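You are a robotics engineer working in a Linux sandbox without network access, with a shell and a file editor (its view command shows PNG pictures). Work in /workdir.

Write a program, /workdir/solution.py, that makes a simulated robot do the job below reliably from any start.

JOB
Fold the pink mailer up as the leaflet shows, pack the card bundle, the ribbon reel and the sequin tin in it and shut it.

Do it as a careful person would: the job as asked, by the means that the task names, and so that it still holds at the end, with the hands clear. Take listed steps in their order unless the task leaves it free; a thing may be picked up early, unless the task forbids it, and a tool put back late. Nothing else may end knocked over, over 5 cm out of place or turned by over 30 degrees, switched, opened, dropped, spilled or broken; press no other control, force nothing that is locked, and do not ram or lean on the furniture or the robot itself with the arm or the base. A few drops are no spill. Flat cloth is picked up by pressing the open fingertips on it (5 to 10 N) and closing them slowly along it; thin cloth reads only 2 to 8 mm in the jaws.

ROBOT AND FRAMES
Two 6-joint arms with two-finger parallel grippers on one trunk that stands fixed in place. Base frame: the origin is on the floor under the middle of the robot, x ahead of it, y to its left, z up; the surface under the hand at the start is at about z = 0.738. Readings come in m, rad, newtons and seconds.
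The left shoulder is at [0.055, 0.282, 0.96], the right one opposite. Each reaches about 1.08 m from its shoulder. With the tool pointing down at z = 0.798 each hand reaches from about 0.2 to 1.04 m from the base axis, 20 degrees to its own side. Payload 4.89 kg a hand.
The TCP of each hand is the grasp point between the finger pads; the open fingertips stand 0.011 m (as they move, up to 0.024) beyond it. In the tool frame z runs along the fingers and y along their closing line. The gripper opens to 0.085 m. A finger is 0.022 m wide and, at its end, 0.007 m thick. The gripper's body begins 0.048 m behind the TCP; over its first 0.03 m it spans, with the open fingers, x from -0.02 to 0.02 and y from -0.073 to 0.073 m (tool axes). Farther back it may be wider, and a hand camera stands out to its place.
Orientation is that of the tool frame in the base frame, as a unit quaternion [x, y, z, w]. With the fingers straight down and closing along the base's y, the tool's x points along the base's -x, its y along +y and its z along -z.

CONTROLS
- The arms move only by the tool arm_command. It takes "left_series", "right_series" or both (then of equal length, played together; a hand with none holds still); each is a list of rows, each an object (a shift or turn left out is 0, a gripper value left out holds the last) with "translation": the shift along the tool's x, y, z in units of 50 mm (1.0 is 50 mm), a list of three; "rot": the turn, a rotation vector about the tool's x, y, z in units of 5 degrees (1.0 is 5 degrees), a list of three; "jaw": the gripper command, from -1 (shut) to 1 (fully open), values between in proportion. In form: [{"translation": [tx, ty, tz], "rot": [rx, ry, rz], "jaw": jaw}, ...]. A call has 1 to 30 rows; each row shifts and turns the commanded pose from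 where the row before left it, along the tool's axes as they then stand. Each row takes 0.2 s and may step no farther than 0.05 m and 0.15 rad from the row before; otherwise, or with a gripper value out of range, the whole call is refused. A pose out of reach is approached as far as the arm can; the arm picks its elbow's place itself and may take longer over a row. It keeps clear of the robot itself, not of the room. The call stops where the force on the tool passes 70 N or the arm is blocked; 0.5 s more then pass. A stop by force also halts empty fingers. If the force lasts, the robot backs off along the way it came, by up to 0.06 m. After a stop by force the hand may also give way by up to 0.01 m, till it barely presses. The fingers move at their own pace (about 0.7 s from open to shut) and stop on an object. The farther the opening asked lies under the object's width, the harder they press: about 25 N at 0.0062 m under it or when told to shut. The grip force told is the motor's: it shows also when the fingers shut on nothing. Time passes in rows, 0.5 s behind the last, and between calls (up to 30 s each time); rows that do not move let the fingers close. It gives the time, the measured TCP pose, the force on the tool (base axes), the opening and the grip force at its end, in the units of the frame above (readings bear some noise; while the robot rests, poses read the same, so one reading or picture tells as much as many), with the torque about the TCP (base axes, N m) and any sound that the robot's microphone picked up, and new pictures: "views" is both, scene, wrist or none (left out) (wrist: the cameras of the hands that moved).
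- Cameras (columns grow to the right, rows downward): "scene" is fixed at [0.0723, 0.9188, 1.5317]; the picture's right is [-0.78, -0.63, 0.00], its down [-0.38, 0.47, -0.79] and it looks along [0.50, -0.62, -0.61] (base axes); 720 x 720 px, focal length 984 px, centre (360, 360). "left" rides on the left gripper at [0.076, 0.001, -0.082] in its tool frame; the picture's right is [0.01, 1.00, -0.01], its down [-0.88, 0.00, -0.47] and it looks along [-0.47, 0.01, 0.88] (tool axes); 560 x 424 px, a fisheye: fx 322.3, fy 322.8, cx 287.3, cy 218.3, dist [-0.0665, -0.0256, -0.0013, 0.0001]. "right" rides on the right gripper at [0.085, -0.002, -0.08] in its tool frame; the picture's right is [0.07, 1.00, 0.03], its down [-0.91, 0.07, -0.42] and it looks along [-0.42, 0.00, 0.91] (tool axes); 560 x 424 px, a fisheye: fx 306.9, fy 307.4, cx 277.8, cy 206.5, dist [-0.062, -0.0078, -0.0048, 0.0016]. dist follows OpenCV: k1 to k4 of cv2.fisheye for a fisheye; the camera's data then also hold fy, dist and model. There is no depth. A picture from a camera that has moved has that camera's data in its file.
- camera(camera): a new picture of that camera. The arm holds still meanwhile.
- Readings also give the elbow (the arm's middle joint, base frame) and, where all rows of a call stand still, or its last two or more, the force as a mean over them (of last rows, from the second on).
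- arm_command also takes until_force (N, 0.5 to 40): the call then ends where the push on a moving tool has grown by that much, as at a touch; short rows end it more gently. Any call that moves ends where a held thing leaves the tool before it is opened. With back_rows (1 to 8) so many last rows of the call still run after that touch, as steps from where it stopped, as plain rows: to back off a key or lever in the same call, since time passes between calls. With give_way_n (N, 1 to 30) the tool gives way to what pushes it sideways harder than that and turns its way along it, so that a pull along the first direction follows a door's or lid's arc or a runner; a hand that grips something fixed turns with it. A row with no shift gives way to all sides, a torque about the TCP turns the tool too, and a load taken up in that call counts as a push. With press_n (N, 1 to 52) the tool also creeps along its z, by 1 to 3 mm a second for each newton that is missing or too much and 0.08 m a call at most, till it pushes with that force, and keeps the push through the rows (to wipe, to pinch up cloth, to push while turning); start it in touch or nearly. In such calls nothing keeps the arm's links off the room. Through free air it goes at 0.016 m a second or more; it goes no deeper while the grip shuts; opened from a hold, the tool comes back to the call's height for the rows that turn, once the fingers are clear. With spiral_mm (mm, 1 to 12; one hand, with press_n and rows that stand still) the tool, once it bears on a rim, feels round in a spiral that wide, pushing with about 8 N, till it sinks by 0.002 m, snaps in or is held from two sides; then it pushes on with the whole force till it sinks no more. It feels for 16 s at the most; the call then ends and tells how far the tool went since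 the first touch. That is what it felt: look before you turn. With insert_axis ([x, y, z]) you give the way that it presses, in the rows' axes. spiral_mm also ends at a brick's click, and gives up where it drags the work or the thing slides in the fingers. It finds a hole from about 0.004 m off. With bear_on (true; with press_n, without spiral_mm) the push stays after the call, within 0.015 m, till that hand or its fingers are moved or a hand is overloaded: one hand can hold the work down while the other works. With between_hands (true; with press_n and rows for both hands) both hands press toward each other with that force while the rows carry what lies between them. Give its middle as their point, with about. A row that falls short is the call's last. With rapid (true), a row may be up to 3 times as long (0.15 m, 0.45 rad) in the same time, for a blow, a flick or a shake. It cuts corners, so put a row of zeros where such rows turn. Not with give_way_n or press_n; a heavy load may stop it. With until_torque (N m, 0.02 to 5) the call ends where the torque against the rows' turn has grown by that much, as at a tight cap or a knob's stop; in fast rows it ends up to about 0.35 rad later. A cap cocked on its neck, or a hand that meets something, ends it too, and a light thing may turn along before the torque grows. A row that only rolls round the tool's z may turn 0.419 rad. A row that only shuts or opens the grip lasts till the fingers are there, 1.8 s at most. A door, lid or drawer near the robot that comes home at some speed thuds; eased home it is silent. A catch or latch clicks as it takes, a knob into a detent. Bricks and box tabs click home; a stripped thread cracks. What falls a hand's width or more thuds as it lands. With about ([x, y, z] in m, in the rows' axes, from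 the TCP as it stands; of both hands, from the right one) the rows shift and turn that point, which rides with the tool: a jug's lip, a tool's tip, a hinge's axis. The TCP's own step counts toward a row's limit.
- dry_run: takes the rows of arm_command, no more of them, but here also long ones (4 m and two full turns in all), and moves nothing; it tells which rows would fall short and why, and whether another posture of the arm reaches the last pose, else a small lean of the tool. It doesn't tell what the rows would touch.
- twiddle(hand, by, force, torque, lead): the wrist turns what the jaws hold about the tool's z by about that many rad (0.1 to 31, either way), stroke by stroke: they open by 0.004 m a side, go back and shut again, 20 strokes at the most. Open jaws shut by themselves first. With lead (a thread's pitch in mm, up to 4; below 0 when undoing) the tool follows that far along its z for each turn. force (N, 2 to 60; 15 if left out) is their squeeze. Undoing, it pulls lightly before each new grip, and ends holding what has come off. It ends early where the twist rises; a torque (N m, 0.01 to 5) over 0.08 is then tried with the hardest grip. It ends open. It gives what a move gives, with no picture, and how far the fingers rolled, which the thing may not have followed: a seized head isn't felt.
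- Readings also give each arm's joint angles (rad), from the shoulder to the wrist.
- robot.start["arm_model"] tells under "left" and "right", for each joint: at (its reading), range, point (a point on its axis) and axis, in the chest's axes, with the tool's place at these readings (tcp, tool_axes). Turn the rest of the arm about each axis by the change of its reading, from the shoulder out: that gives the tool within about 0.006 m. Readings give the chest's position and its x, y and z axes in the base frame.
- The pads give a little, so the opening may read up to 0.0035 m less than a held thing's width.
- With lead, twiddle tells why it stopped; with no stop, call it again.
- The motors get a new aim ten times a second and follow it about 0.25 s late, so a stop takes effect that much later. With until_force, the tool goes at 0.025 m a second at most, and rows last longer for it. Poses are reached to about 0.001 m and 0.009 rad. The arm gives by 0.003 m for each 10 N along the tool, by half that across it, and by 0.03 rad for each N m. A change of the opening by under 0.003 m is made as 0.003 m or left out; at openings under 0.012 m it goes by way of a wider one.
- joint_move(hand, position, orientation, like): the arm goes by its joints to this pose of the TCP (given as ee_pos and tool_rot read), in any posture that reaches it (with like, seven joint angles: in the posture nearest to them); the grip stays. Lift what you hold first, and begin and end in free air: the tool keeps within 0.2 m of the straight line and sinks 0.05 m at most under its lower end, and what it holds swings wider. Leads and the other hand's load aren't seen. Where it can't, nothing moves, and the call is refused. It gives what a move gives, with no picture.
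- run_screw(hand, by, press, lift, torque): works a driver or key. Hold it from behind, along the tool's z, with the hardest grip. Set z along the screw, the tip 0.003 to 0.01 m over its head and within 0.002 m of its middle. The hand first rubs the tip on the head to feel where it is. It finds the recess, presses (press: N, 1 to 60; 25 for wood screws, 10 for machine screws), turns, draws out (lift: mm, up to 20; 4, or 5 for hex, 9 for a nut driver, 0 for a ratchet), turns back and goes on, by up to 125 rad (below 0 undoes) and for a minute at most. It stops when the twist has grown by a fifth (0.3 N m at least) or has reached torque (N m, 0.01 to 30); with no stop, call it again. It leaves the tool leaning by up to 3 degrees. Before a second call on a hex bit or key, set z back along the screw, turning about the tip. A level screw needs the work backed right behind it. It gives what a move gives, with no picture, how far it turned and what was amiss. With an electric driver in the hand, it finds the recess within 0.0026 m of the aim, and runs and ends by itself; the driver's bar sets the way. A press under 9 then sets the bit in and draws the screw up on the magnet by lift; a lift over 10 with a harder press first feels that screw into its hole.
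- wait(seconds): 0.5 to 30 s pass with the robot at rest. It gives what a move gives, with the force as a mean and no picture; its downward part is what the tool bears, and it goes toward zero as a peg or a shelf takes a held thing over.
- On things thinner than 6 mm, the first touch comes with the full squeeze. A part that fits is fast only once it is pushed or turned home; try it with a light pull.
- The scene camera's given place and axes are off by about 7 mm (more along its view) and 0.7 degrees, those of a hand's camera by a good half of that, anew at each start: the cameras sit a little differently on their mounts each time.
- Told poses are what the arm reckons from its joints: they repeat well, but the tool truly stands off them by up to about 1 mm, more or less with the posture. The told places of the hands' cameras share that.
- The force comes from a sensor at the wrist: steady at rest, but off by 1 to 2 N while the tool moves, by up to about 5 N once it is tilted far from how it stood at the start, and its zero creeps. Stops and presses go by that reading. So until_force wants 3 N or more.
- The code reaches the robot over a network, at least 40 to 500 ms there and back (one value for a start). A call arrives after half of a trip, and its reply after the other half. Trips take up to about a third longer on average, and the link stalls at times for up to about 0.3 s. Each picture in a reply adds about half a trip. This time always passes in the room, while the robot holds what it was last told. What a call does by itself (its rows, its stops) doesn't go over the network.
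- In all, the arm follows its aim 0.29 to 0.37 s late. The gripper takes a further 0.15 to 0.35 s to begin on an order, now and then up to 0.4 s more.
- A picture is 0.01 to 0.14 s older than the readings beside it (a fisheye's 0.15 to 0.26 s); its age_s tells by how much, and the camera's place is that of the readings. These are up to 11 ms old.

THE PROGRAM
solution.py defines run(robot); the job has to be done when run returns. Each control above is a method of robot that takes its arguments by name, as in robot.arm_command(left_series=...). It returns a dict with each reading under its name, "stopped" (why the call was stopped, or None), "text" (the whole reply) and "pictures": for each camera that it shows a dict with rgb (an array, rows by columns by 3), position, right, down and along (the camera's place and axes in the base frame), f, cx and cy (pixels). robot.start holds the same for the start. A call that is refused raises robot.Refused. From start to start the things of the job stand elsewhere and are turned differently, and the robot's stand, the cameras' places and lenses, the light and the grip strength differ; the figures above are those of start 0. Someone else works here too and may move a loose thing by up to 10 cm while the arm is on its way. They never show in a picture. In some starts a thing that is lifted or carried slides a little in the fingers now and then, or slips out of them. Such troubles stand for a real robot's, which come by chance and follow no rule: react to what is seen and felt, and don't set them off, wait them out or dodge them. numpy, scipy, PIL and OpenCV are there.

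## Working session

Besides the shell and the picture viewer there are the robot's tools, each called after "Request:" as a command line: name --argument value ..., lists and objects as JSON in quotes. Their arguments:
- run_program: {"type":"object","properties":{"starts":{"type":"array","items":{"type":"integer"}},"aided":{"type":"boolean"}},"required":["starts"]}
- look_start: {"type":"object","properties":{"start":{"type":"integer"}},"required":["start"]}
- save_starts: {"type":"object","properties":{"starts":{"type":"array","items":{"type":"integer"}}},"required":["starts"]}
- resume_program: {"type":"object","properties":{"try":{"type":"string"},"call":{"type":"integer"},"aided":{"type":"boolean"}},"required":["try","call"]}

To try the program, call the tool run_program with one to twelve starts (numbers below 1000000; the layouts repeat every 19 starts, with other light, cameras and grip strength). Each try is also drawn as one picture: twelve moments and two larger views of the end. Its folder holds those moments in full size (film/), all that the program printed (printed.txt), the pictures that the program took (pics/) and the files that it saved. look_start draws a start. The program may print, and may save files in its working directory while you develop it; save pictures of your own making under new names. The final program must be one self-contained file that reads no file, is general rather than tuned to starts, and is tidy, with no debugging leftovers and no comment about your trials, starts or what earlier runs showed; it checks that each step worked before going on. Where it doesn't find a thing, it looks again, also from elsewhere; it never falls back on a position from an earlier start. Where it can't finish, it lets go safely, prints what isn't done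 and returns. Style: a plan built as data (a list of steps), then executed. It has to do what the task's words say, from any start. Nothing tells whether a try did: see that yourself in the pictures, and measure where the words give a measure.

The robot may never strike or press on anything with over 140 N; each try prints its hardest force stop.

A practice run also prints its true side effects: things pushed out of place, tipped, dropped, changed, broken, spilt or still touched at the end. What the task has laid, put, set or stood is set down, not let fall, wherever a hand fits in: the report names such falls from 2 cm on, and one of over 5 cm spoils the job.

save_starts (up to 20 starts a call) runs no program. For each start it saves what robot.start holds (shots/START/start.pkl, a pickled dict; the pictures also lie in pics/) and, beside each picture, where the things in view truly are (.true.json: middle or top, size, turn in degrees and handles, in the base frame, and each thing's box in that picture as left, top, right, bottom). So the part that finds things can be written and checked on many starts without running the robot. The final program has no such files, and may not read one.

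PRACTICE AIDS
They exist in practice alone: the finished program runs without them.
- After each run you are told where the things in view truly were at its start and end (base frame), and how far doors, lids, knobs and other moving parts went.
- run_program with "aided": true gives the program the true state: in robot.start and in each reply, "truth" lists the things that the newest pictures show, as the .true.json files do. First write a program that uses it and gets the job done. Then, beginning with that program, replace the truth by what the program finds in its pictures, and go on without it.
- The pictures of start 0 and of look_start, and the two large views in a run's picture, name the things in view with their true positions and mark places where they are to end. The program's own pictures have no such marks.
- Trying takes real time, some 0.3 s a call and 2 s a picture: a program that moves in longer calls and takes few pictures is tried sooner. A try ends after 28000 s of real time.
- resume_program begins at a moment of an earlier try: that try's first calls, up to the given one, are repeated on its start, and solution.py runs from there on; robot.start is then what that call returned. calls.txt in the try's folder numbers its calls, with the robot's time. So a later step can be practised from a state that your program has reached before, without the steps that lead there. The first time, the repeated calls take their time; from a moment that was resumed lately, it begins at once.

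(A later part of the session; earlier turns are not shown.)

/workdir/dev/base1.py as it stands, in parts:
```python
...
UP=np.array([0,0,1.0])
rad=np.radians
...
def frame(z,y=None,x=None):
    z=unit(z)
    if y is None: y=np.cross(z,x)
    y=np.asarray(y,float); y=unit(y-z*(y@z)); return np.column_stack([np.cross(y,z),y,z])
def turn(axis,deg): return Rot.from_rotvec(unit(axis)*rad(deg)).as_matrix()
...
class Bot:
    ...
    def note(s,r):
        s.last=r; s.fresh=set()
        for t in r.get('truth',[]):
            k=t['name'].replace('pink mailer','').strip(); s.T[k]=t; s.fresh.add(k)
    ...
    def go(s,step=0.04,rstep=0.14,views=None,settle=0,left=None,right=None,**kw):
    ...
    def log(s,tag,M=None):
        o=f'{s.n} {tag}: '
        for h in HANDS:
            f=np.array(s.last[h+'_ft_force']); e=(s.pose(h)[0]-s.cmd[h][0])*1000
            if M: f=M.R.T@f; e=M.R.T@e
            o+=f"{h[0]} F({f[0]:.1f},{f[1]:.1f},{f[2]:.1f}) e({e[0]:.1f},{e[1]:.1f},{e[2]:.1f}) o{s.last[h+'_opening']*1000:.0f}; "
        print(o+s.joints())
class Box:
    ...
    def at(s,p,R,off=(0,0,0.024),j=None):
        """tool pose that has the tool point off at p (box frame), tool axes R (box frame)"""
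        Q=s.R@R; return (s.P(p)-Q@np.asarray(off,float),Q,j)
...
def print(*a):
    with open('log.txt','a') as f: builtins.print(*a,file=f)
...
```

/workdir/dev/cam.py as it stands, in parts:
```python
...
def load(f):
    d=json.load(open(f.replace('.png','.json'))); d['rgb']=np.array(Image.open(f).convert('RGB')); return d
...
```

```bash
cd /workdir; dev/l
```

```text
/workdir/runs/007_start0
1 press: l F(-3.1,2.6,36.5) e(0.0,0.0,0.0) o0; r F(-0.3,0.1,0.0) e(-0.5,-0.1,0.3) o0;  | [0.604, 0.19, 0.739] 2 t0
[-0.12721394  0.03068027 -0.00029958]
3 arc(0,): l F(-2.3,2.8,35.8) e(0.0,0.0,0.0) o0; r F(-12.5,-2.4,3.8) e(-4.0,-0.1,0.2) o0;  | [0.604, 0.19, 0.739] 2 t0
4 arc(5, 10, 15): l F(-1.6,2.3,35.7) e(0.3,-0.1,0.0) o0; r F(-12.1,-0.3,-1.6) e(-4.4,-0.0,-2.3) o0; F=11 | [0.604, 0.19, 0.739] 2 t0
5 arc(20,): l F(1.5,1.8,35.1) e(0.7,-0.0,0.0) o0; r F(-11.8,0.1,-2.2) e(-4.7,0.0,-3.0) o0; F=16 | [0.605, 0.19, 0.739] 2 t0
6 arc(25, 30): l F(2.1,1.7,34.6) e(0.8,-0.0,0.0) o0; r F(-14.1,-0.3,0.8) e(-5.2,0.4,-1.7) o0; F=26 | [0.605, 0.19, 0.739] 2 t0
7 arc(35, 40, 45): l F(2.4,1.8,33.8) e(0.8,-0.0,0.0) o0; r F(-15.3,-2.5,7.5) e(-4.2,0.2,1.5) o0; F=43 | [0.605, 0.19, 0.739] 2 t0
8 off: l F(1.9,1.7,35.2) e(0.9,-0.0,0.0) o0; r F(-0.1,0.6,-0.2) e(0.1,-0.0,-0.2) o0; F=17 | [0.605, 0.19, 0.739] 2 t0
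8 wait: l F(1.5,1.8,35.1) e(0.9,-0.0,0.0) o0; r F(-0.1,0.4,-0.1) e(0.2,-0.0,-0.3) o0; F=17 | [0.605, 0.19, 0.739] 2 t0
29.296642541885376
```

```bash
cd /workdir
cat > dev/e1.py <<'EOF'
def run(robot):
    b=Bot(robot); M=Box((0.605,0.190),2.0,0.738,0.2035,0.128,0.063); W,H,L=M.W,M.H,M.L
    t0=time.time()
    e=-W/2-H; v=0.03
    Rr=turn(V,-50)@frame(-UP,x=-U); off=(-0.011,0,0.024)
    def w(a,r=0.045): return M.at([-W/2-r*np.cos(rad(a)),v,0.001+r*np.sin(rad(a))],Rr,off)
    Rr=turn(V,-30)@frame(-UP,x=-U)
    b.go(right=[M.at([e-0.02,v,0.04],Rr,off),M.at([e-0.01,v,0.012],Rr,off)]); b.log('pre',M)
    b.go(right=[M.at([e+0.01,v,0.014],Rr,off),w(30),w(45)],step=0.005,settle=1); b.log('in',M)
    Rr=turn(V,-45)@frame(-UP,x=-U)
    a0=45
    for A in (65,90,110,130,150,165):
        b.go(right=[w(a) for a in np.linspace(a0,A,6)],step=0.01,settle=1); b.log(f'arc{A}',M)
        a0=A*0.6-18
        b.go(right=[w(a) for a in np.linspace(A,max(a0,27),4)],settle=1); b.log(f'  back',M)
    b.note(robot.wait(seconds=8)); b.log('wait',M)
    print(time.time()-t0)
EOF
cat dev/base1.py dev/e1.py > solution.py; tail -3 runs/007_start0/calls.txt
```

```text
11 25.0 s arm_command
12 26.6 s arm_command
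13 29.2 s wait
```

Request:
resume_program --try "007_start0" --call 12 --aided true

```text
start 0: the program ran to its end; ended at 70 s after 15 calls; force stops 0; side effects: hm mailer is still touched; hm mailer front is still touched; picture: runs/008_start0/film.png
truly, at the start (base frame, m): pink mailer middle [0.604, 0.19, 0.739], turned -88.0 degrees; card bundle middle [0.778, -0.031, 0.751], turned 53.0 degrees; pink mailer inside top [0.609, 0.19, 0.741], turned -88.0 degrees; ribbon reel middle [0.815, -0.127, 0.751], turned 34.0 degrees; sequin tin middle [0.805, -0.198, 0.752], turned -122.0 degrees; pink mailer left front ear middle [0.506, 0.313, 0.739], turned to -0.0 degrees (shut 90.0, open 0.0); pink mailer left outer wall middle [0.599, 0.323, 0.739], turned to 0.0 degrees (shut 90.0, open 0.0); pink mailer front wall middle [0.509, 0.186, 0.739], turned to 0.0 degrees (shut 90.0, open 0.0); pink mailer left wall top middle [0.598, 0.358, 0.739], turned to 0.0 degrees (shut 90.0, open 0.0); pink mailer left inner wall middle [0.597, 0.392, 0.739], turned to 0.0 degrees (shut 90.0, open 0.0); pink mailer left back ear middle [0.694, 0.32, 0.739], turned to 0.0 degrees (shut 90.0, open 0.0); pink mailer back wall middle [0.7, 0.193, 0.739], turned to -0.0 degrees (shut 90.0, open 0.0); pink mailer right front ear middle [0.514, 0.06, 0.739], turned to -0.0 degrees (shut 90.0, open 0.0); pink mailer right outer wall middle [0.609, 0.056, 0.739], turned to 0.0 degrees (shut 90.0, open 0.0); mug middle [0.685, -0.416, 0.789], turned -142.0 degrees; pink mailer left lid wing middle [0.789, 0.31, 0.739], turned to 0.0 degrees (shut 90.0, open 0.0)
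truly, at the end (base frame, m): pink mailer middle [0.605, 0.19, 0.739], turned -88.0 degrees; card bundle middle [0.778, -0.031, 0.751], turned 53.0 degrees; pink mailer inside top [0.61, 0.19, 0.741], turned -88.0 degrees; ribbon reel middle [0.815, -0.127, 0.751], turned 34.0 degrees; sequin tin middle [0.805, -0.198, 0.752], turned -122.0 degrees; pink mailer front wall middle [0.537, 0.188, 0.77], turned to 82.6 degrees (shut 90.0, open 0.0); pink mailer back wall middle [0.701, 0.193, 0.739], turned to 0.0 degrees (shut 90.0, open 0.0); pink mailer left front ear middle [0.525, 0.313, 0.768], turned to -18.6 degrees (shut 90.0, open 0.0); pink mailer left back ear middle [0.695, 0.319, 0.739], turned to 0.0 degrees (shut 90.0, open 0.0); pink mailer left outer wall middle [0.601, 0.323, 0.739], turned to 0.1 degrees (shut 90.0, open 0.0); pink mailer lid middle [0.795, 0.196, 0.739], turned to -0.0 degrees (shut 90.0, open 0.0); pink mailer left wall top middle [0.6, 0.358, 0.739], turned to -0.0 degrees (shut 90.0, open 0.0); pink mailer right front ear middle [0.532, 0.062, 0.768], turned to -18.6 degrees (shut 90.0, open 0.0); pink mailer right back ear middle [0.703, 0.066, 0.739], turned to 0.0 degrees (shut 90.0, open 0.0); pink mailer left lid wing middle [0.791, 0.309, 0.739], turned to 0.0 degrees (shut 90.0, open 0.0); pink mailer right outer wall middle [0.609, 0.056, 0.739], turned to 0.0 degrees (shut 90.0, open 0.0)
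truly, parts that move: pink mailer left front ear turns from 90 (shut) to 0 (open) degrees: -0 at the start, -29.1 to -0 on the way, -18.6 at the end; pink mailer left outer wall turns from 90 (shut) to 0 (open) degrees: 0 at the start, 0 to 0.1 on the way, 0.1 at the end; pink mailer front wall turns from 90 (shut) to 0 (open) degrees: 0 at the start, 0 to 148.2 on the way, 82.6 at the end; pink mailer left wall top turns from 90 (shut) to 0 (open) degrees: 0 at the start, 0 to 0 on the way, -0 at the end; pink mailer left inner wall turns from 90 (shut) to 0 (open) degrees: 0 at the start, 0 to 0 on the way, -0 at the end; pink mailer left back ear turns from 90 (shut) to 0 (open) degrees: 0 at the start, 0 to 0 on the way, 0 at the end; pink mailer back wall turns from 90 (shut) to 0 (open) degrees: -0 at the start, -0 to -0 on the way, 0 at the end; pink mailer right front ear turns from 90 (shut) to 0 (open) degrees: -0 at the start, -29.1 to -0 on the way, -18.6 at the end
```

```bash
cd /workdir; dev/l
```

```text
/workdir/runs/008_start0
1 pre: l F(1.9,1.0,35.4) e(0.0,0.0,0.0) o0; r F(-1.2,0.5,0.6) e(0.1,-0.4,-0.3) o0; F=17 | [0.605, 0.19, 0.739] 2 t0
2 in: l F(1.4,1.5,35.1) e(0.0,0.0,0.0) o0; r F(-3.8,2.0,-2.9) e(-0.8,-0.2,-2.3) o0; F=49 | [0.605, 0.19, 0.739] 2 t0
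3 arc65: l F(1.7,1.7,34.9) e(0.0,0.0,0.0) o0; r F(-5.9,0.1,-3.4) e(-1.0,-0.3,-1.4) o0; F=65 | [0.605, 0.19, 0.739] 2 t0
4   back: l F(1.7,1.6,35.0) e(0.0,0.0,0.0) o0; r F(-1.2,0.5,0.2) e(-0.2,-0.1,-0.5) o0; F=33 | [0.605, 0.19, 0.739] 2 t0
5 arc90: l F(1.8,1.5,35.3) e(-0.0,-0.1,0.0) o0; r F(-6.3,-0.2,-1.5) e(-1.2,0.1,-0.4) o0; F=90 | [0.605, 0.19, 0.739] 2 t0
6   back: l F(1.9,1.7,35.3) e(-0.0,-0.1,0.0) o0; r F(-1.0,0.9,0.4) e(0.0,-0.7,-0.2) o0; F=44 | [0.605, 0.19, 0.739] 2 t0
7 arc110: l F(2.2,1.4,35.0) e(-0.0,-0.1,0.0) o0; r F(-5.9,1.4,0.2) e(-0.5,-0.0,0.0) o0; F=111 | [0.605, 0.19, 0.739] 2 t0
8   back: l F(1.6,1.1,35.2) e(-0.0,-0.1,0.0) o0; r F(-0.9,1.1,0.3) e(-0.1,-0.0,-0.1) o0; F=56 | [0.605, 0.19, 0.739] 2 t0
9 arc130: l F(2.1,1.3,34.7) e(-0.0,-0.1,0.0) o0; r F(-5.2,-0.2,2.2) e(-1.1,-0.3,0.3) o0; F=130 | [0.605, 0.19, 0.739] 2 t0
10   back: l F(1.5,1.6,35.3) e(-0.0,-0.1,0.0) o0; r F(-1.8,0.8,0.0) e(-0.2,-0.1,0.0) o0; F=67 | [0.605, 0.19, 0.739] 2 t0
11 arc150: l F(3.2,1.6,33.7) e(-0.0,-0.1,0.0) o0; r F(-18.3,-4.2,16.6) e(-5.9,0.1,7.7) o0; F=141 Lfe=-12 Rfe=-12 | [0.605, 0.19, 0.739] 2 t0
12   back: l F(1.9,1.5,34.8) e(0.1,-0.1,0.0) o0; r F(-1.2,0.9,0.0) e(0.1,-0.5,0.0) o0; F=75 Lfe=-2 Rfe=-2 | [0.605, 0.19, 0.739] 2 t0
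13 arc165: l F(2.4,2.2,34.8) e(0.2,-0.1,0.0) o0; r F(-26.2,-9.2,34.8) e(-8.6,-0.1,16.4) o0; F=148 Lfe=-29 Rfe=-29 | [0.605, 0.19, 0.739] 2 t0
14   back: l F(0.6,1.9,37.9) e(0.3,-0.1,0.0) o0; r F(-1.2,0.5,0.3) e(0.2,-0.2,-0.4) o0; F=83 Lfe=-19 Rfe=-19 | [0.605, 0.19, 0.739] 2 t0
14 wait: l F(0.3,1.9,37.6) e(0.3,-0.1,0.0) o0; r F(-1.1,0.3,0.2) e(0.2,-0.2,-0.4) o0; F=83 Lfe=-19 Rfe=-19 | [0.605, 0.19, 0.739] 2 t0
71.59390425682068
```

```bash
cd /workdir
cat > dev/e1.py <<'EOF'
def run(robot):
    b=Bot(robot); M=Box((0.605,0.190),2.0,0.738,0.2035,0.128,0.063); W,H,L=M.W,M.H,M.L
    t0=time.time()
    e=-W/2-H; v=0.03
    off=(-0.011,0,0.024)
    def w(a,r=0.045): return M.at([-W/2-r*np.cos(rad(a)),v,0.001+r*np.sin(rad(a))],Rr,off)
    Rr=turn(V,-45)@frame(-UP,x=-U)
    b.go(right=[w(a) for a in (80,100,115,130,100,60,80,100,115,130,100,60,80,100,115,130,100,60,55)],step=0.02,settle=1); b.log(f'cycled',M)
    b.go(right=[w(a) for a in (80,100,115,130)],step=0.02,settle=2); b.log(f'at',M)
    b.note(robot.wait(seconds=15)); b.log('wait',M)
    b.go(right=[w(a) for a in (100,80,55)],step=0.02,settle=2); b.log(f'back',M)
    # right front ear: sweep and pinch
    R0=frame(-UP,x=-V); hv=-(L/2-0.0032); z=H-0.03
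    def f(u,v,z,o=0.085): return M.at([-W/2+u-o/2,hv+v,z],R0,(0,0,0.011 if o>0.08 else 0.022),o)
    b.go(right=[M.at([e,v,0.12],Rr,off),f(-0.05,-0.04,0.1),f(-0.05,-0.04,z)]); b.log('pre',M)
    for u,v in ((-0.02,-0.04),(0,-0.038),(0.012,-0.03),(0.02,-0.012),(0.02,0.01),(0.018,0.03)):
        b.go(right=[f(u,v,z)],step=0.01); b.log(f'sweep {u} {v}',M)
    for o in (0.05,0.03,0.02,0.012,0.007):
        b.go(right=[f(min(o,0.018),0.035,z,o)],step=0.01,settle=3); b.log(f'pinch {o}',M)
    b.go(right=[f(0.02,0.035,z,0.06),f(0.03,0.035,z),f(0.03,0.035,0.1)],step=0.01,settle=3,views='both'); b.log(f'off',M)
    print(time.time()-t0)
EOF
cat dev/base1.py dev/e1.py > solution.py
```

```text
(no output)
```

Request:
resume_program --try "008_start0" --call 22 --aided true

```text
start 0: the program ran to its end; ended at 103 s after 17 calls; force stops 0; side effects: hm mailer is still touched; picture: runs/009_start0/film.png
truly, at the start (base frame, m): pink mailer middle [0.604, 0.19, 0.739], turned -88.0 degrees; card bundle middle [0.778, -0.031, 0.751], turned 53.0 degrees; pink mailer inside top [0.609, 0.19, 0.741], turned -88.0 degrees; ribbon reel middle [0.815, -0.127, 0.751], turned 34.0 degrees; sequin tin middle [0.805, -0.198, 0.752], turned -122.0 degrees; pink mailer left front ear middle [0.506, 0.313, 0.739], turned to -0.0 degrees (shut 90.0, open 0.0); pink mailer left outer wall middle [0.599, 0.323, 0.739], turned to 0.0 degrees (shut 90.0, open 0.0); pink mailer front wall middle [0.509, 0.186, 0.739], turned to 0.0 degrees (shut 90.0, open 0.0); pink mailer left wall top middle [0.598, 0.358, 0.739], turned to 0.0 degrees (shut 90.0, open 0.0); pink mailer left inner wall middle [0.597, 0.392, 0.739], turned to 0.0 degrees (shut 90.0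, open 0.0); pink mailer left back ear middle [0.694, 0.32, 0.739], turned to 0.0 degrees (shut 90.0, open 0.0); pink mailer back wall middle [0.7, 0.193, 0.739], turned to -0.0 degrees (shut 90.0, open 0.0); pink mailer right front ear middle [0.514, 0.06, 0.739], turned to -0.0 degrees (shut 90.0, open 0.0); pink mailer right outer wall middle [0.609, 0.056, 0.739], turned to 0.0 degrees (shut 90.0, open 0.0); mug middle [0.685, -0.416, 0.789], turned -142.0 degrees; pink mailer left lid wing middle [0.789, 0.31, 0.739], turned to 0.0 degrees (shut 90.0, open 0.0)
truly, at the end (base frame, m): pink mailer middle [0.618, 0.227, 0.739], turned -95.0 degrees; card bundle middle [0.778, -0.031, 0.751], turned 53.0 degrees; pink mailer inside top [0.622, 0.227, 0.741], turned -95.0 degrees; pink mailer back wall middle [0.713, 0.218, 0.739], turned to 0.0 degrees (shut 90.0, open 0.0); pink mailer right front ear middle [0.544, 0.108, 0.77], turned to 16.7 degrees (shut 90.0, open 0.0); pink mailer front wall middle [0.548, 0.234, 0.769], turned to 77.8 degrees (shut 90.0, open 0.0); pink mailer right outer wall middle [0.606, 0.094, 0.739], turned to 0.0 degrees (shut 90.0, open 0.0); pink mailer left outer wall middle [0.63, 0.36, 0.74], turned to 0.8 degrees (shut 90.0, open 0.0); pink mailer right back ear middle [0.7, 0.092, 0.739], turned to 0.0 degrees (shut 90.0, open 0.0); pink mailer left back ear middle [0.723, 0.345, 0.74], turned to 1.3 degrees (shut 90.0, open 0.0); pink mailer right wall top middle [0.602, 0.06, 0.739], turned to 1.2 degrees (shut 90.0, open 0.0); pink mailer lid middle [0.806, 0.21, 0.739], turned to -0.0 degrees (shut 90.0, open 0.0); pink mailer right inner wall middle [0.599, 0.026, 0.74], turned to 0.0 degrees (shut 90.0, open 0.0);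 pink mailer left front ear middle [0.559, 0.36, 0.768], turned to -1.2 degrees (shut 90.0, open 0.0); pink mailer left wall top middle [0.633, 0.395, 0.74], turned to 0.3 degrees (shut 90.0, open 0.0); pink mailer right lid wing middle [0.796, 0.097, 0.739], turned to 0.0 degrees (shut 90.0, open 0.0)
truly, parts that move: pink mailer left front ear turns from 90 (shut) to 0 (open) degrees: -0 at the start, -1.2 to -0 on the way, -1.2 at the end; pink mailer left outer wall turns from 90 (shut) to 0 (open) degrees: 0 at the start, 0 to 2.1 on the way, 0.8 at the end; pink mailer front wall turns from 90 (shut) to 0 (open) degrees: 0 at the start, 0 to 131.2 on the way, 77.8 at the end; pink mailer left wall top turns from 90 (shut) to 0 (open) degrees: 0 at the start, 0 to 0.3 on the way, 0.3 at the end; pink mailer left inner wall turns from 90 (shut) to 0 (open) degrees: 0 at the start, 0 to 0 on the way, -0 at the end; pink mailer left back ear turns from 90 (shut) to 0 (open) degrees: 0 at the start, 0 to 2 on the way, 1.3 at the end; pink mailer back wall turns from 90 (shut) to 0 (open) degrees: -0 at the start, -0 to -0 on the way, 0 at the end; pink mailer right front ear turns from 90 (shut) to 0 (open) degrees: -0 at the start, -0 to 34.3 on the way, 16.7 at the end
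```

```bash
cd /workdir; dev/l
```

```text
/workdir/runs/009_start0
1 cycled: l F(1.8,1.4,35.1) e(0.0,0.0,0.0) o0; r F(-1.2,0.8,0.1) e(0.1,-0.2,-1.0) o0; F=68 | [0.605, 0.19, 0.739] 2 t0
2 at: l F(1.6,1.1,35.0) e(0.0,0.0,0.0) o0; r F(-5.7,0.7,1.5) e(-0.5,0.2,0.3) o0; F=131 | [0.605, 0.19, 0.739] 2 t0
2 wait: l F(2.1,1.4,34.7) e(0.1,-0.1,0.0) o0; r F(-5.4,1.1,1.3) e(-0.1,0.1,0.4) o0; F=131 | [0.605, 0.19, 0.739] 2 t0
3 back: l F(2.0,0.9,34.9) e(0.1,-0.1,0.0) o0; r F(-1.3,0.6,0.2) e(0.6,-0.1,-1.0) o0; F=78 | [0.605, 0.19, 0.739] 2 t0
4 pre: l F(1.4,1.0,35.6) e(0.1,-0.1,0.0) o0; r F(-0.7,0.1,-0.1) e(0.1,-0.3,-0.7) o85; F=78 | [0.605, 0.19, 0.739] 2 t0
5 sweep -0.02 -0.04: l F(1.8,0.9,35.2) e(0.1,-0.1,0.0) o0; r F(-1.4,0.1,0.1) e(0.4,-0.8,-0.7) o85; F=82 Rfe=6 | [0.605, 0.19, 0.739] 2 t0
6 sweep 0 -0.038: l F(1.7,0.9,34.9) e(0.1,-0.1,0.0) o0; r F(-2.7,0.1,-0.7) e(0.2,-0.1,-1.4) o85; F=94 Rfe=23 | [0.605, 0.19, 0.739] 2 t0
7 sweep 0.012 -0.03: l F(2.1,1.8,35.7) e(0.1,-0.0,0.5) o0; r F(-9.1,-12.3,3.2) e(-1.3,-4.0,-0.7) o85; F=96 Rfe=33 Ro=-2 Rt=1 | [0.605, 0.19, 0.74] 2 t0
8 sweep 0.02 -0.012: l F(4.6,12.6,35.5) e(2.0,3.3,3.0) o0; r F(-13.3,-27.1,6.0) e(-1.4,-8.7,0.0) o85; F=105 Lbe=2 Lo=2 Rfe=34 Ro=-8 Rt=7 | [0.607, 0.193, 0.743] 2 t2
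9 sweep 0.02 0.01: l F(8.5,14.8,33.1) e(3.3,5.1,3.5) o0; r F(-13.5,-29.5,7.7) e(-1.0,-8.8,0.4) o84; F=105 Lfe=-1 Lbe=2 Lo=2 Rfe=34 Ro=-9 Rt=7 | [0.613, 0.211, 0.743] -1 t2
10 sweep 0.018 0.03: l F(7.9,15.2,33.9) e(3.0,5.3,3.5) o0; r F(-14.8,-28.3,5.9) e(-1.9,-8.6,0.1) o84; F=104 Lfe=-1 Lbe=2 Lo=2 Rfe=34 Ro=-8 Rt=6 | [0.618, 0.227, 0.742] -5 t2
11 pinch 0.05: l F(7.0,10.3,32.9) e(1.8,3.3,-0.1) o0; r F(-1.4,-2.1,3.5) e(1.3,-0.8,1.0) o56; F=95 Lfe=-1 Lbe=1 Lo=1 Rfe=24 Rt=1 | [0.618, 0.228, 0.739] -5 t0
12 pinch 0.03: l F(6.8,10.1,32.9) e(1.8,3.3,-0.1) o0; r F(-1.0,0.5,4.1) e(1.2,0.4,1.6) o37; F=93 Lfe=-1 Lbe=1 Lo=1 Rfe=22 Rt=1 | [0.618, 0.228, 0.739] -5 t0
13 pinch 0.02: l F(6.9,10.0,32.7) e(1.8,3.3,-0.1) o0; r F(-2.0,-0.6,2.6) e(1.0,0.1,1.0) o34; F=95 Lfe=-1 Lbe=1 Lo=1 Rfe=22 Rt=1 | [0.618, 0.227, 0.739] -5 t0
14 pinch 0.012: l F(7.0,10.0,32.8) e(1.8,3.2,-0.1) o0; r F(-0.9,1.2,3.6) e(1.4,0.1,1.0) o34; F=94 Lfe=-1 Lbe=1 Lo=1 Rfe=22 Rt=1 | [0.618, 0.227, 0.739] -5 t0
15 pinch 0.007: l F(6.6,9.7,32.7) e(1.7,3.2,-0.1) o0; r F(-0.5,0.6,3.2) e(1.8,0.5,1.3) o34; F=91 Lfe=-1 Lbe=1 Lo=1 Rfe=21 Rt=1 | [0.618, 0.227, 0.739] -5 t0
16 off: l F(6.7,9.7,33.4) e(1.7,3.1,-0.1) o0; r F(-0.2,-0.3,-0.6) e(0.5,-0.1,-0.8) o85; F=78 Lfe=-1 Lbe=1 Lo=1 Rfe=17 Rt=1 | [0.618, 0.227, 0.739] -5 t0
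82.12613201141357
```

```bash
cd /workdir
cat > dev/e1.py <<'EOF'
def run(robot):
    b=Bot(robot); M=Box((0.605,0.190),2.0,0.738,0.2035,0.128,0.063); W,H,L=M.W,M.H,M.L
    t0=time.time()
    e=-W/2-H; v=0.03
    off=(-0.011,0,0.024)
    def w(a,r=0.045): return M.at([-W/2-r*np.cos(rad(a)),v,0.001+r*np.sin(rad(a))],Rr,off)
    Rr=turn(V,-45)@frame(-UP,x=-U)
    for A,T in ((130,15),(130,30),(135,0.5),(138,0.5),(138,15)):
        b.go(right=[w(a) for a in (80,100,115,A)],step=0.02,settle=2); b.log(f'at',M)
        t1=time.time(); b.note(robot.wait(seconds=T)); b.log(f'wait {T} {time.time()-t1:.0f}',M)
        b.go(right=[w(a) for a in (100,80,65)],step=0.02,settle=2); b.log(f'back',M)
    print(time.time()-t0)
EOF
cat dev/base1.py dev/e1.py > solution.py
```

```text
(no output)
```

Request:
resume_program --try "009_start0" --call 26 --aided true

```text
start 0: the program ran to its end; ended at 161 s after 15 calls; force stops 0; side effects: hm mailer is still touched; picture: runs/010_start0/film.png
truly, at the start (base frame, m): pink mailer middle [0.604, 0.19, 0.739], turned -88.0 degrees; card bundle middle [0.778, -0.031, 0.751], turned 53.0 degrees; pink mailer inside top [0.609, 0.19, 0.741], turned -88.0 degrees; ribbon reel middle [0.815, -0.127, 0.751], turned 34.0 degrees; sequin tin middle [0.805, -0.198, 0.752], turned -122.0 degrees; pink mailer left front ear middle [0.506, 0.313, 0.739], turned to -0.0 degrees (shut 90.0, open 0.0); pink mailer left outer wall middle [0.599, 0.323, 0.739], turned to 0.0 degrees (shut 90.0, open 0.0); pink mailer front wall middle [0.509, 0.186, 0.739], turned to 0.0 degrees (shut 90.0, open 0.0); pink mailer left wall top middle [0.598, 0.358, 0.739], turned to 0.0 degrees (shut 90.0, open 0.0); pink mailer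 left inner wall middle [0.597, 0.392, 0.739], turned to 0.0 degrees (shut 90.0, open 0.0); pink mailer left back ear middle [0.694, 0.32, 0.739], turned to 0.0 degrees (shut 90.0, open 0.0); pink mailer back wall middle [0.7, 0.193, 0.739], turned to -0.0 degrees (shut 90.0, open 0.0); pink mailer right front ear middle [0.514, 0.06, 0.739], turned to -0.0 degrees (shut 90.0, open 0.0); pink mailer right outer wall middle [0.609, 0.056, 0.739], turned to 0.0 degrees (shut 90.0, open 0.0); mug middle [0.685, -0.416, 0.789], turned -142.0 degrees; pink mailer left lid wing middle [0.789, 0.31, 0.739], turned to 0.0 degrees (shut 90.0, open 0.0)
truly, at the end (base frame, m): pink mailer middle [0.605, 0.189, 0.739], turned -88.0 degrees; card bundle middle [0.778, -0.031, 0.751], turned 53.0 degrees; pink mailer inside top [0.61, 0.19, 0.741], turned -88.0 degrees; pink mailer front wall middle [0.536, 0.187, 0.77], turned to 80.7 degrees (shut 90.0, open 0.0); pink mailer back wall middle [0.701, 0.192, 0.739], turned to 0.0 degrees (shut 90.0, open 0.0); pink mailer left front ear middle [0.532, 0.314, 0.769], turned to -1.2 degrees (shut 90.0, open 0.0); pink mailer left back ear middle [0.695, 0.319, 0.739], turned to 0.0 degrees (shut 90.0, open 0.0); pink mailer left outer wall middle [0.601, 0.323, 0.739], turned to 0.0 degrees (shut 90.0, open 0.0); pink mailer lid middle [0.795, 0.195, 0.739], turned to -0.0 degrees (shut 90.0, open 0.0); pink mailer left wall top middle [0.6, 0.357, 0.739], turned to -0.0 degrees (shut 90.0, open 0.0); pink mailer right front ear middle [0.54, 0.06, 0.769], turned to -1.2 degrees (shut 90.0, open 0.0); pink mailer right back ear middle [0.703, 0.066, 0.739], turned to 0.0 degrees (shut 90.0, open 0.0); pink mailer left lid wing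 middle [0.791, 0.309, 0.739], turned to 0.0 degrees (shut 90.0, open 0.0); pink mailer right outer wall middle [0.61, 0.056, 0.739], turned to 0.0 degrees (shut 90.0, open 0.0); pink mailer left inner wall middle [0.599, 0.392, 0.739], turned to -0.0 degrees (shut 90.0, open 0.0); pink mailer right lid wing middle [0.798, 0.082, 0.739], turned to -0.0 degrees (shut 90.0, open 0.0)
truly, parts that move: pink mailer left front ear turns from 90 (shut) to 0 (open) degrees: -0 at the start, -2.6 to -0 on the way, -1.2 at the end; pink mailer left outer wall turns from 90 (shut) to 0 (open) degrees: 0 at the start, 0 to 0 on the way, 0 at the end; pink mailer front wall turns from 90 (shut) to 0 (open) degrees: 0 at the start, 0 to 135.7 on the way, 80.7 at the end; pink mailer left wall top turns from 90 (shut) to 0 (open) degrees: 0 at the start, 0 to 0 on the way, -0 at the end; pink mailer left inner wall turns from 90 (shut) to 0 (open) degrees: 0 at the start, 0 to 0 on the way, -0 at the end; pink mailer left back ear turns from 90 (shut) to 0 (open) degrees: 0 at the start, 0 to 0 on the way, 0 at the end; pink mailer back wall turns from 90 (shut) to 0 (open) degrees: -0 at the start, -0 to -0 on the way, 0 at the end; pink mailer right front ear turns from 90 (shut) to 0 (open) degrees: -0 at the start, -2.6 to -0 on the way, -1.2 at the end
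```

```bash
cd /workdir; dev/l
```

```text
/workdir/runs/010_start0
1 at: l F(1.9,0.9,34.9) e(0.0,0.0,0.0) o0; r F(-5.2,1.3,1.6) e(-0.3,0.1,0.6) o0; F=130 | [0.605, 0.19, 0.739] 2 t0
1 wait 15 25: l F(1.8,1.0,34.8) e(0.0,0.0,0.0) o0; r F(-5.0,0.9,1.4) e(-0.3,0.1,0.6) o0; F=130 | [0.605, 0.19, 0.739] 2 t0
2 back: l F(2.0,1.0,35.1) e(0.0,0.0,0.0) o0; r F(-1.0,0.9,0.3) e(0.3,0.1,-0.3) o0; F=78 | [0.605, 0.19, 0.739] 2 t0
3 at: l F(2.1,0.8,34.7) e(0.0,0.0,0.0) o0; r F(-4.7,0.8,1.2) e(-0.7,-0.3,0.5) o0; F=130 | [0.605, 0.19, 0.739] 2 t0
3 wait 30 49: l F(2.1,0.5,34.9) e(0.1,-0.1,0.0) o0; r F(-4.5,0.8,1.3) e(-0.6,-0.3,0.5) o0; F=130 | [0.605, 0.189, 0.739] 2 t0
4 back: l F(2.3,0.5,34.9) e(0.1,-0.1,0.0) o0; r F(-1.3,1.0,-0.1) e(0.2,0.1,-0.3) o0; F=78 | [0.605, 0.189, 0.739] 2 t0
5 at: l F(2.2,0.5,34.5) e(0.1,-0.1,0.0) o0; r F(-6.5,1.2,2.0) e(-1.0,0.3,1.1) o0; F=135 Lfe=-1 Rfe=-1 | [0.605, 0.189, 0.739] 2 t0
5 wait 0.5 2: l F(2.3,0.5,34.9) e(0.1,-0.1,0.0) o0; r F(-6.0,1.4,2.1) e(-1.0,0.3,1.1) o0; F=135 Lfe=-1 Rfe=-1 | [0.605, 0.189, 0.739] 2 t0
6 back: l F(2.4,0.7,35.0) e(0.1,-0.1,0.0) o0; r F(-1.8,0.3,0.4) e(-0.1,0.1,-0.6) o0; F=79 Lfe=-1 Rfe=-1 | [0.605, 0.189, 0.739] 2 t0
7 at: l F(2.3,1.1,34.6) e(0.1,-0.1,0.0) o0; r F(-8.6,-1.1,4.3) e(-2.5,-0.2,1.8) o0; F=135 Lfe=-2 Rfe=-2 | [0.605, 0.189, 0.739] 2 t0
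7 wait 0.5 2: l F(2.6,0.8,34.7) e(0.1,-0.1,0.0) o0; r F(-8.7,-1.1,4.3) e(-2.5,-0.1,1.8) o0; F=135 Lfe=-2 Rfe=-2 | [0.605, 0.189, 0.739] 2 t0
8 back: l F(2.2,0.4,35.1) e(0.1,-0.1,0.0) o0; r F(-1.4,0.9,0.0) e(-0.2,0.2,-0.5) o0; F=80 Lfe=-1 Rfe=-1 | [0.605, 0.189, 0.739] 2 t0
9 at: l F(2.9,0.4,34.3) e(0.1,-0.1,0.0) o0; r F(-9.0,-0.9,4.6) e(-2.2,0.2,1.7) o0; F=136 Lfe=-2 Rfe=-2 | [0.605, 0.189, 0.739] 2 t0
9 wait 15 26: l F(3.1,0.4,34.7) e(0.2,-0.1,0.0) o0; r F(-8.7,-0.2,4.4) e(-2.0,0.2,1.7) o0; F=136 Lfe=-3 Rfe=-3 | [0.605, 0.189, 0.739] 2 t0
10 back: l F(2.5,0.4,34.9) e(0.2,-0.1,0.0) o0; r F(-1.8,1.1,0.1) e(0.0,-0.0,-0.1) o0; F=81 Lfe=-1 Rfe=-1 | [0.605, 0.189, 0.739] 2 t0
142.64402985572815
```

Request:
save_starts --starts '[19,20,21,22,23,24,25,26,27,28,29,30,31,32,33,34,35,36,37,38]'

```text
shots/19: start.pkl, pics/000_scene.true.json, pics/000_right.true.json, pics/000_left.true.json
shots/20: start.pkl, pics/000_scene.true.json, pics/000_right.true.json, pics/000_left.true.json
shots/21: start.pkl, pics/000_scene.true.json, pics/000_right.true.json, pics/000_left.true.json
shots/22: start.pkl, pics/000_scene.true.json, pics/000_right.true.json, pics/000_left.true.json
shots/23: start.pkl, pics/000_scene.true.json, pics/000_right.true.json, pics/000_left.true.json
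shots/24: start.pkl, pics/000_scene.true.json, pics/000_right.true.json, pics/000_left.true.json
shots/25: start.pkl, pics/000_scene.true.json, pics/000_right.true.json, pics/000_left.true.json
shots/26: start.pkl, pics/000_scene.true.json, pics/000_right.true.json, pics/000_left.true.json
shots/27: start.pkl, pics/000_scene.true.json, pics/000_right.true.json, pics/000_left.true.json
shots/28: start.pkl, pics/000_scene.true.json, pics/000_right.true.json, pics/000_left.true.json
shots/29: start.pkl, pics/000_scene.true.json, pics/000_right.true.json, pics/000_left.true.json
shots/30: start.pkl, pics/000_scene.true.json, pics/000_right.true.json, pics/000_left.true.json
shots/31: start.pkl, pics/000_scene.true.json, pics/000_right.true.json, pics/000_left.true.json
shots/32: start.pkl, pics/000_scene.true.json, pics/000_right.true.json, pics/000_left.true.json
shots/33: start.pkl, pics/000_scene.true.json, pics/000_right.true.json, pics/000_left.true.json
shots/34: start.pkl, pics/000_scene.true.json, pics/000_right.true.json, pics/000_left.true.json
shots/35: start.pkl, pics/000_scene.true.json, pics/000_right.true.json, pics/000_left.true.json
shots/36: start.pkl, pics/000_scene.true.json, pics/000_right.true.json, pics/000_left.true.json
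shots/37: start.pkl, pics/000_scene.true.json, pics/000_right.true.json, pics/000_left.true.json
shots/38: start.pkl, pics/000_scene.true.json, pics/000_right.true.json, pics/000_left.true.json
```

```bash
cd /workdir
python3 -c "
import json
for s in [0,19,38,1,20,2,21,6,25,9,28,10,29,11,30,14,33,7,26]:
    seen={}
    for c in ['scene','left','right']:
        for t in json.load(open(f'shots/{s}/pics/000_{c}.true.json'))['things']: seen[t['name']]=t
    print(s,[(v['centre'],v['size'],v['yaw']) for k,v in seen.items() if k in ('pink mailer','card bundle')])
"
```

```text
0 [([0.604, 0.19, 0.739], [0.203, 0.128, 0.003], -88.0), ([0.778, -0.031, 0.751], [0.081, 0.052, 0.016], 53.0)]
19 [([0.604, 0.19, 0.739], [0.203, 0.128, 0.003], -88.0), ([0.778, -0.031, 0.751], [0.081, 0.052, 0.016], 53.0)]
38 [([0.604, 0.19, 0.739], [0.203, 0.128, 0.003], -88.0), ([0.778, -0.031, 0.751], [0.081, 0.052, 0.016], 53.0)]
1 [([0.638, 0.174, 0.732], [0.187, 0.126, 0.003], -88.0), ([0.943, -0.098, 0.745], [0.079, 0.051, 0.016], 109.0)]
20 [([0.638, 0.174, 0.732], [0.187, 0.126, 0.003], -88.0), ([0.943, -0.098, 0.745], [0.079, 0.051, 0.016], 109.0)]
2 [([0.71, 0.214, 0.732], [0.193, 0.123, 0.003], -90.0), ([0.891, -0.161, 0.745], [0.082, 0.053, 0.016], 95.0)]
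21 [([0.71, 0.214, 0.732], [0.193, 0.123, 0.003], -90.0), ([0.891, -0.161, 0.745], [0.082, 0.053, 0.016], 95.0)]
6 [([0.759, 0.197, 0.736], [0.198, 0.124, 0.003], -49.0), ([0.807, -0.258, 0.75], [0.091, 0.059, 0.018], 98.0)]
25 [([0.759, 0.197, 0.736], [0.198, 0.124, 0.003], -49.0), ([0.807, -0.258, 0.75], [0.091, 0.059, 0.018], 98.0)]
9 [([0.516, 0.183, 0.75], [0.206, 0.116, 0.003], -123.0), ([0.715, -0.134, 0.764], [0.078, 0.051, 0.018], -173.0)]
28 [([0.516, 0.183, 0.75], [0.206, 0.116, 0.003], -123.0), ([0.715, -0.134, 0.764], [0.078, 0.051, 0.018], -173.0)]
10 [([0.436, 0.124, 0.751], [0.202, 0.113, 0.003], -139.0), ([0.562, -0.266, 0.764], [0.08, 0.052, 0.017], -124.0)]
29 [([0.436, 0.124, 0.751], [0.202, 0.113, 0.003], -139.0), ([0.562, -0.266, 0.764], [0.08, 0.052, 0.017], -124.0)]
11 [([0.531, 0.099, 0.748], [0.209, 0.129, 0.003], -157.0), ([0.615, -0.301, 0.761], [0.088, 0.057, 0.016], 137.0)]
30 [([0.531, 0.099, 0.748], [0.209, 0.129, 0.003], -157.0), ([0.615, -0.301, 0.761], [0.088, 0.057, 0.016], 137.0)]
14 [([0.395, 0.271, 0.75], [0.188, 0.125, 0.003], -69.0), ([0.564, -0.06, 0.763], [0.085, 0.055, 0.016], -156.0)]
33 [([0.395, 0.271, 0.75], [0.188, 0.125, 0.003], -69.0), ([0.564, -0.06, 0.763], [0.085, 0.055, 0.016], -156.0)]
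7 [([0.572, 0.375, 0.747], [0.21, 0.123, 0.003], -79.0), ([0.802, 0.029, 0.759], [0.086, 0.056, 0.016], 18.0)]
26 [([0.572, 0.375, 0.747], [0.21, 0.123, 0.003], -79.0), ([0.802, 0.029, 0.759], [0.086, 0.056, 0.016], 18.0)]
```

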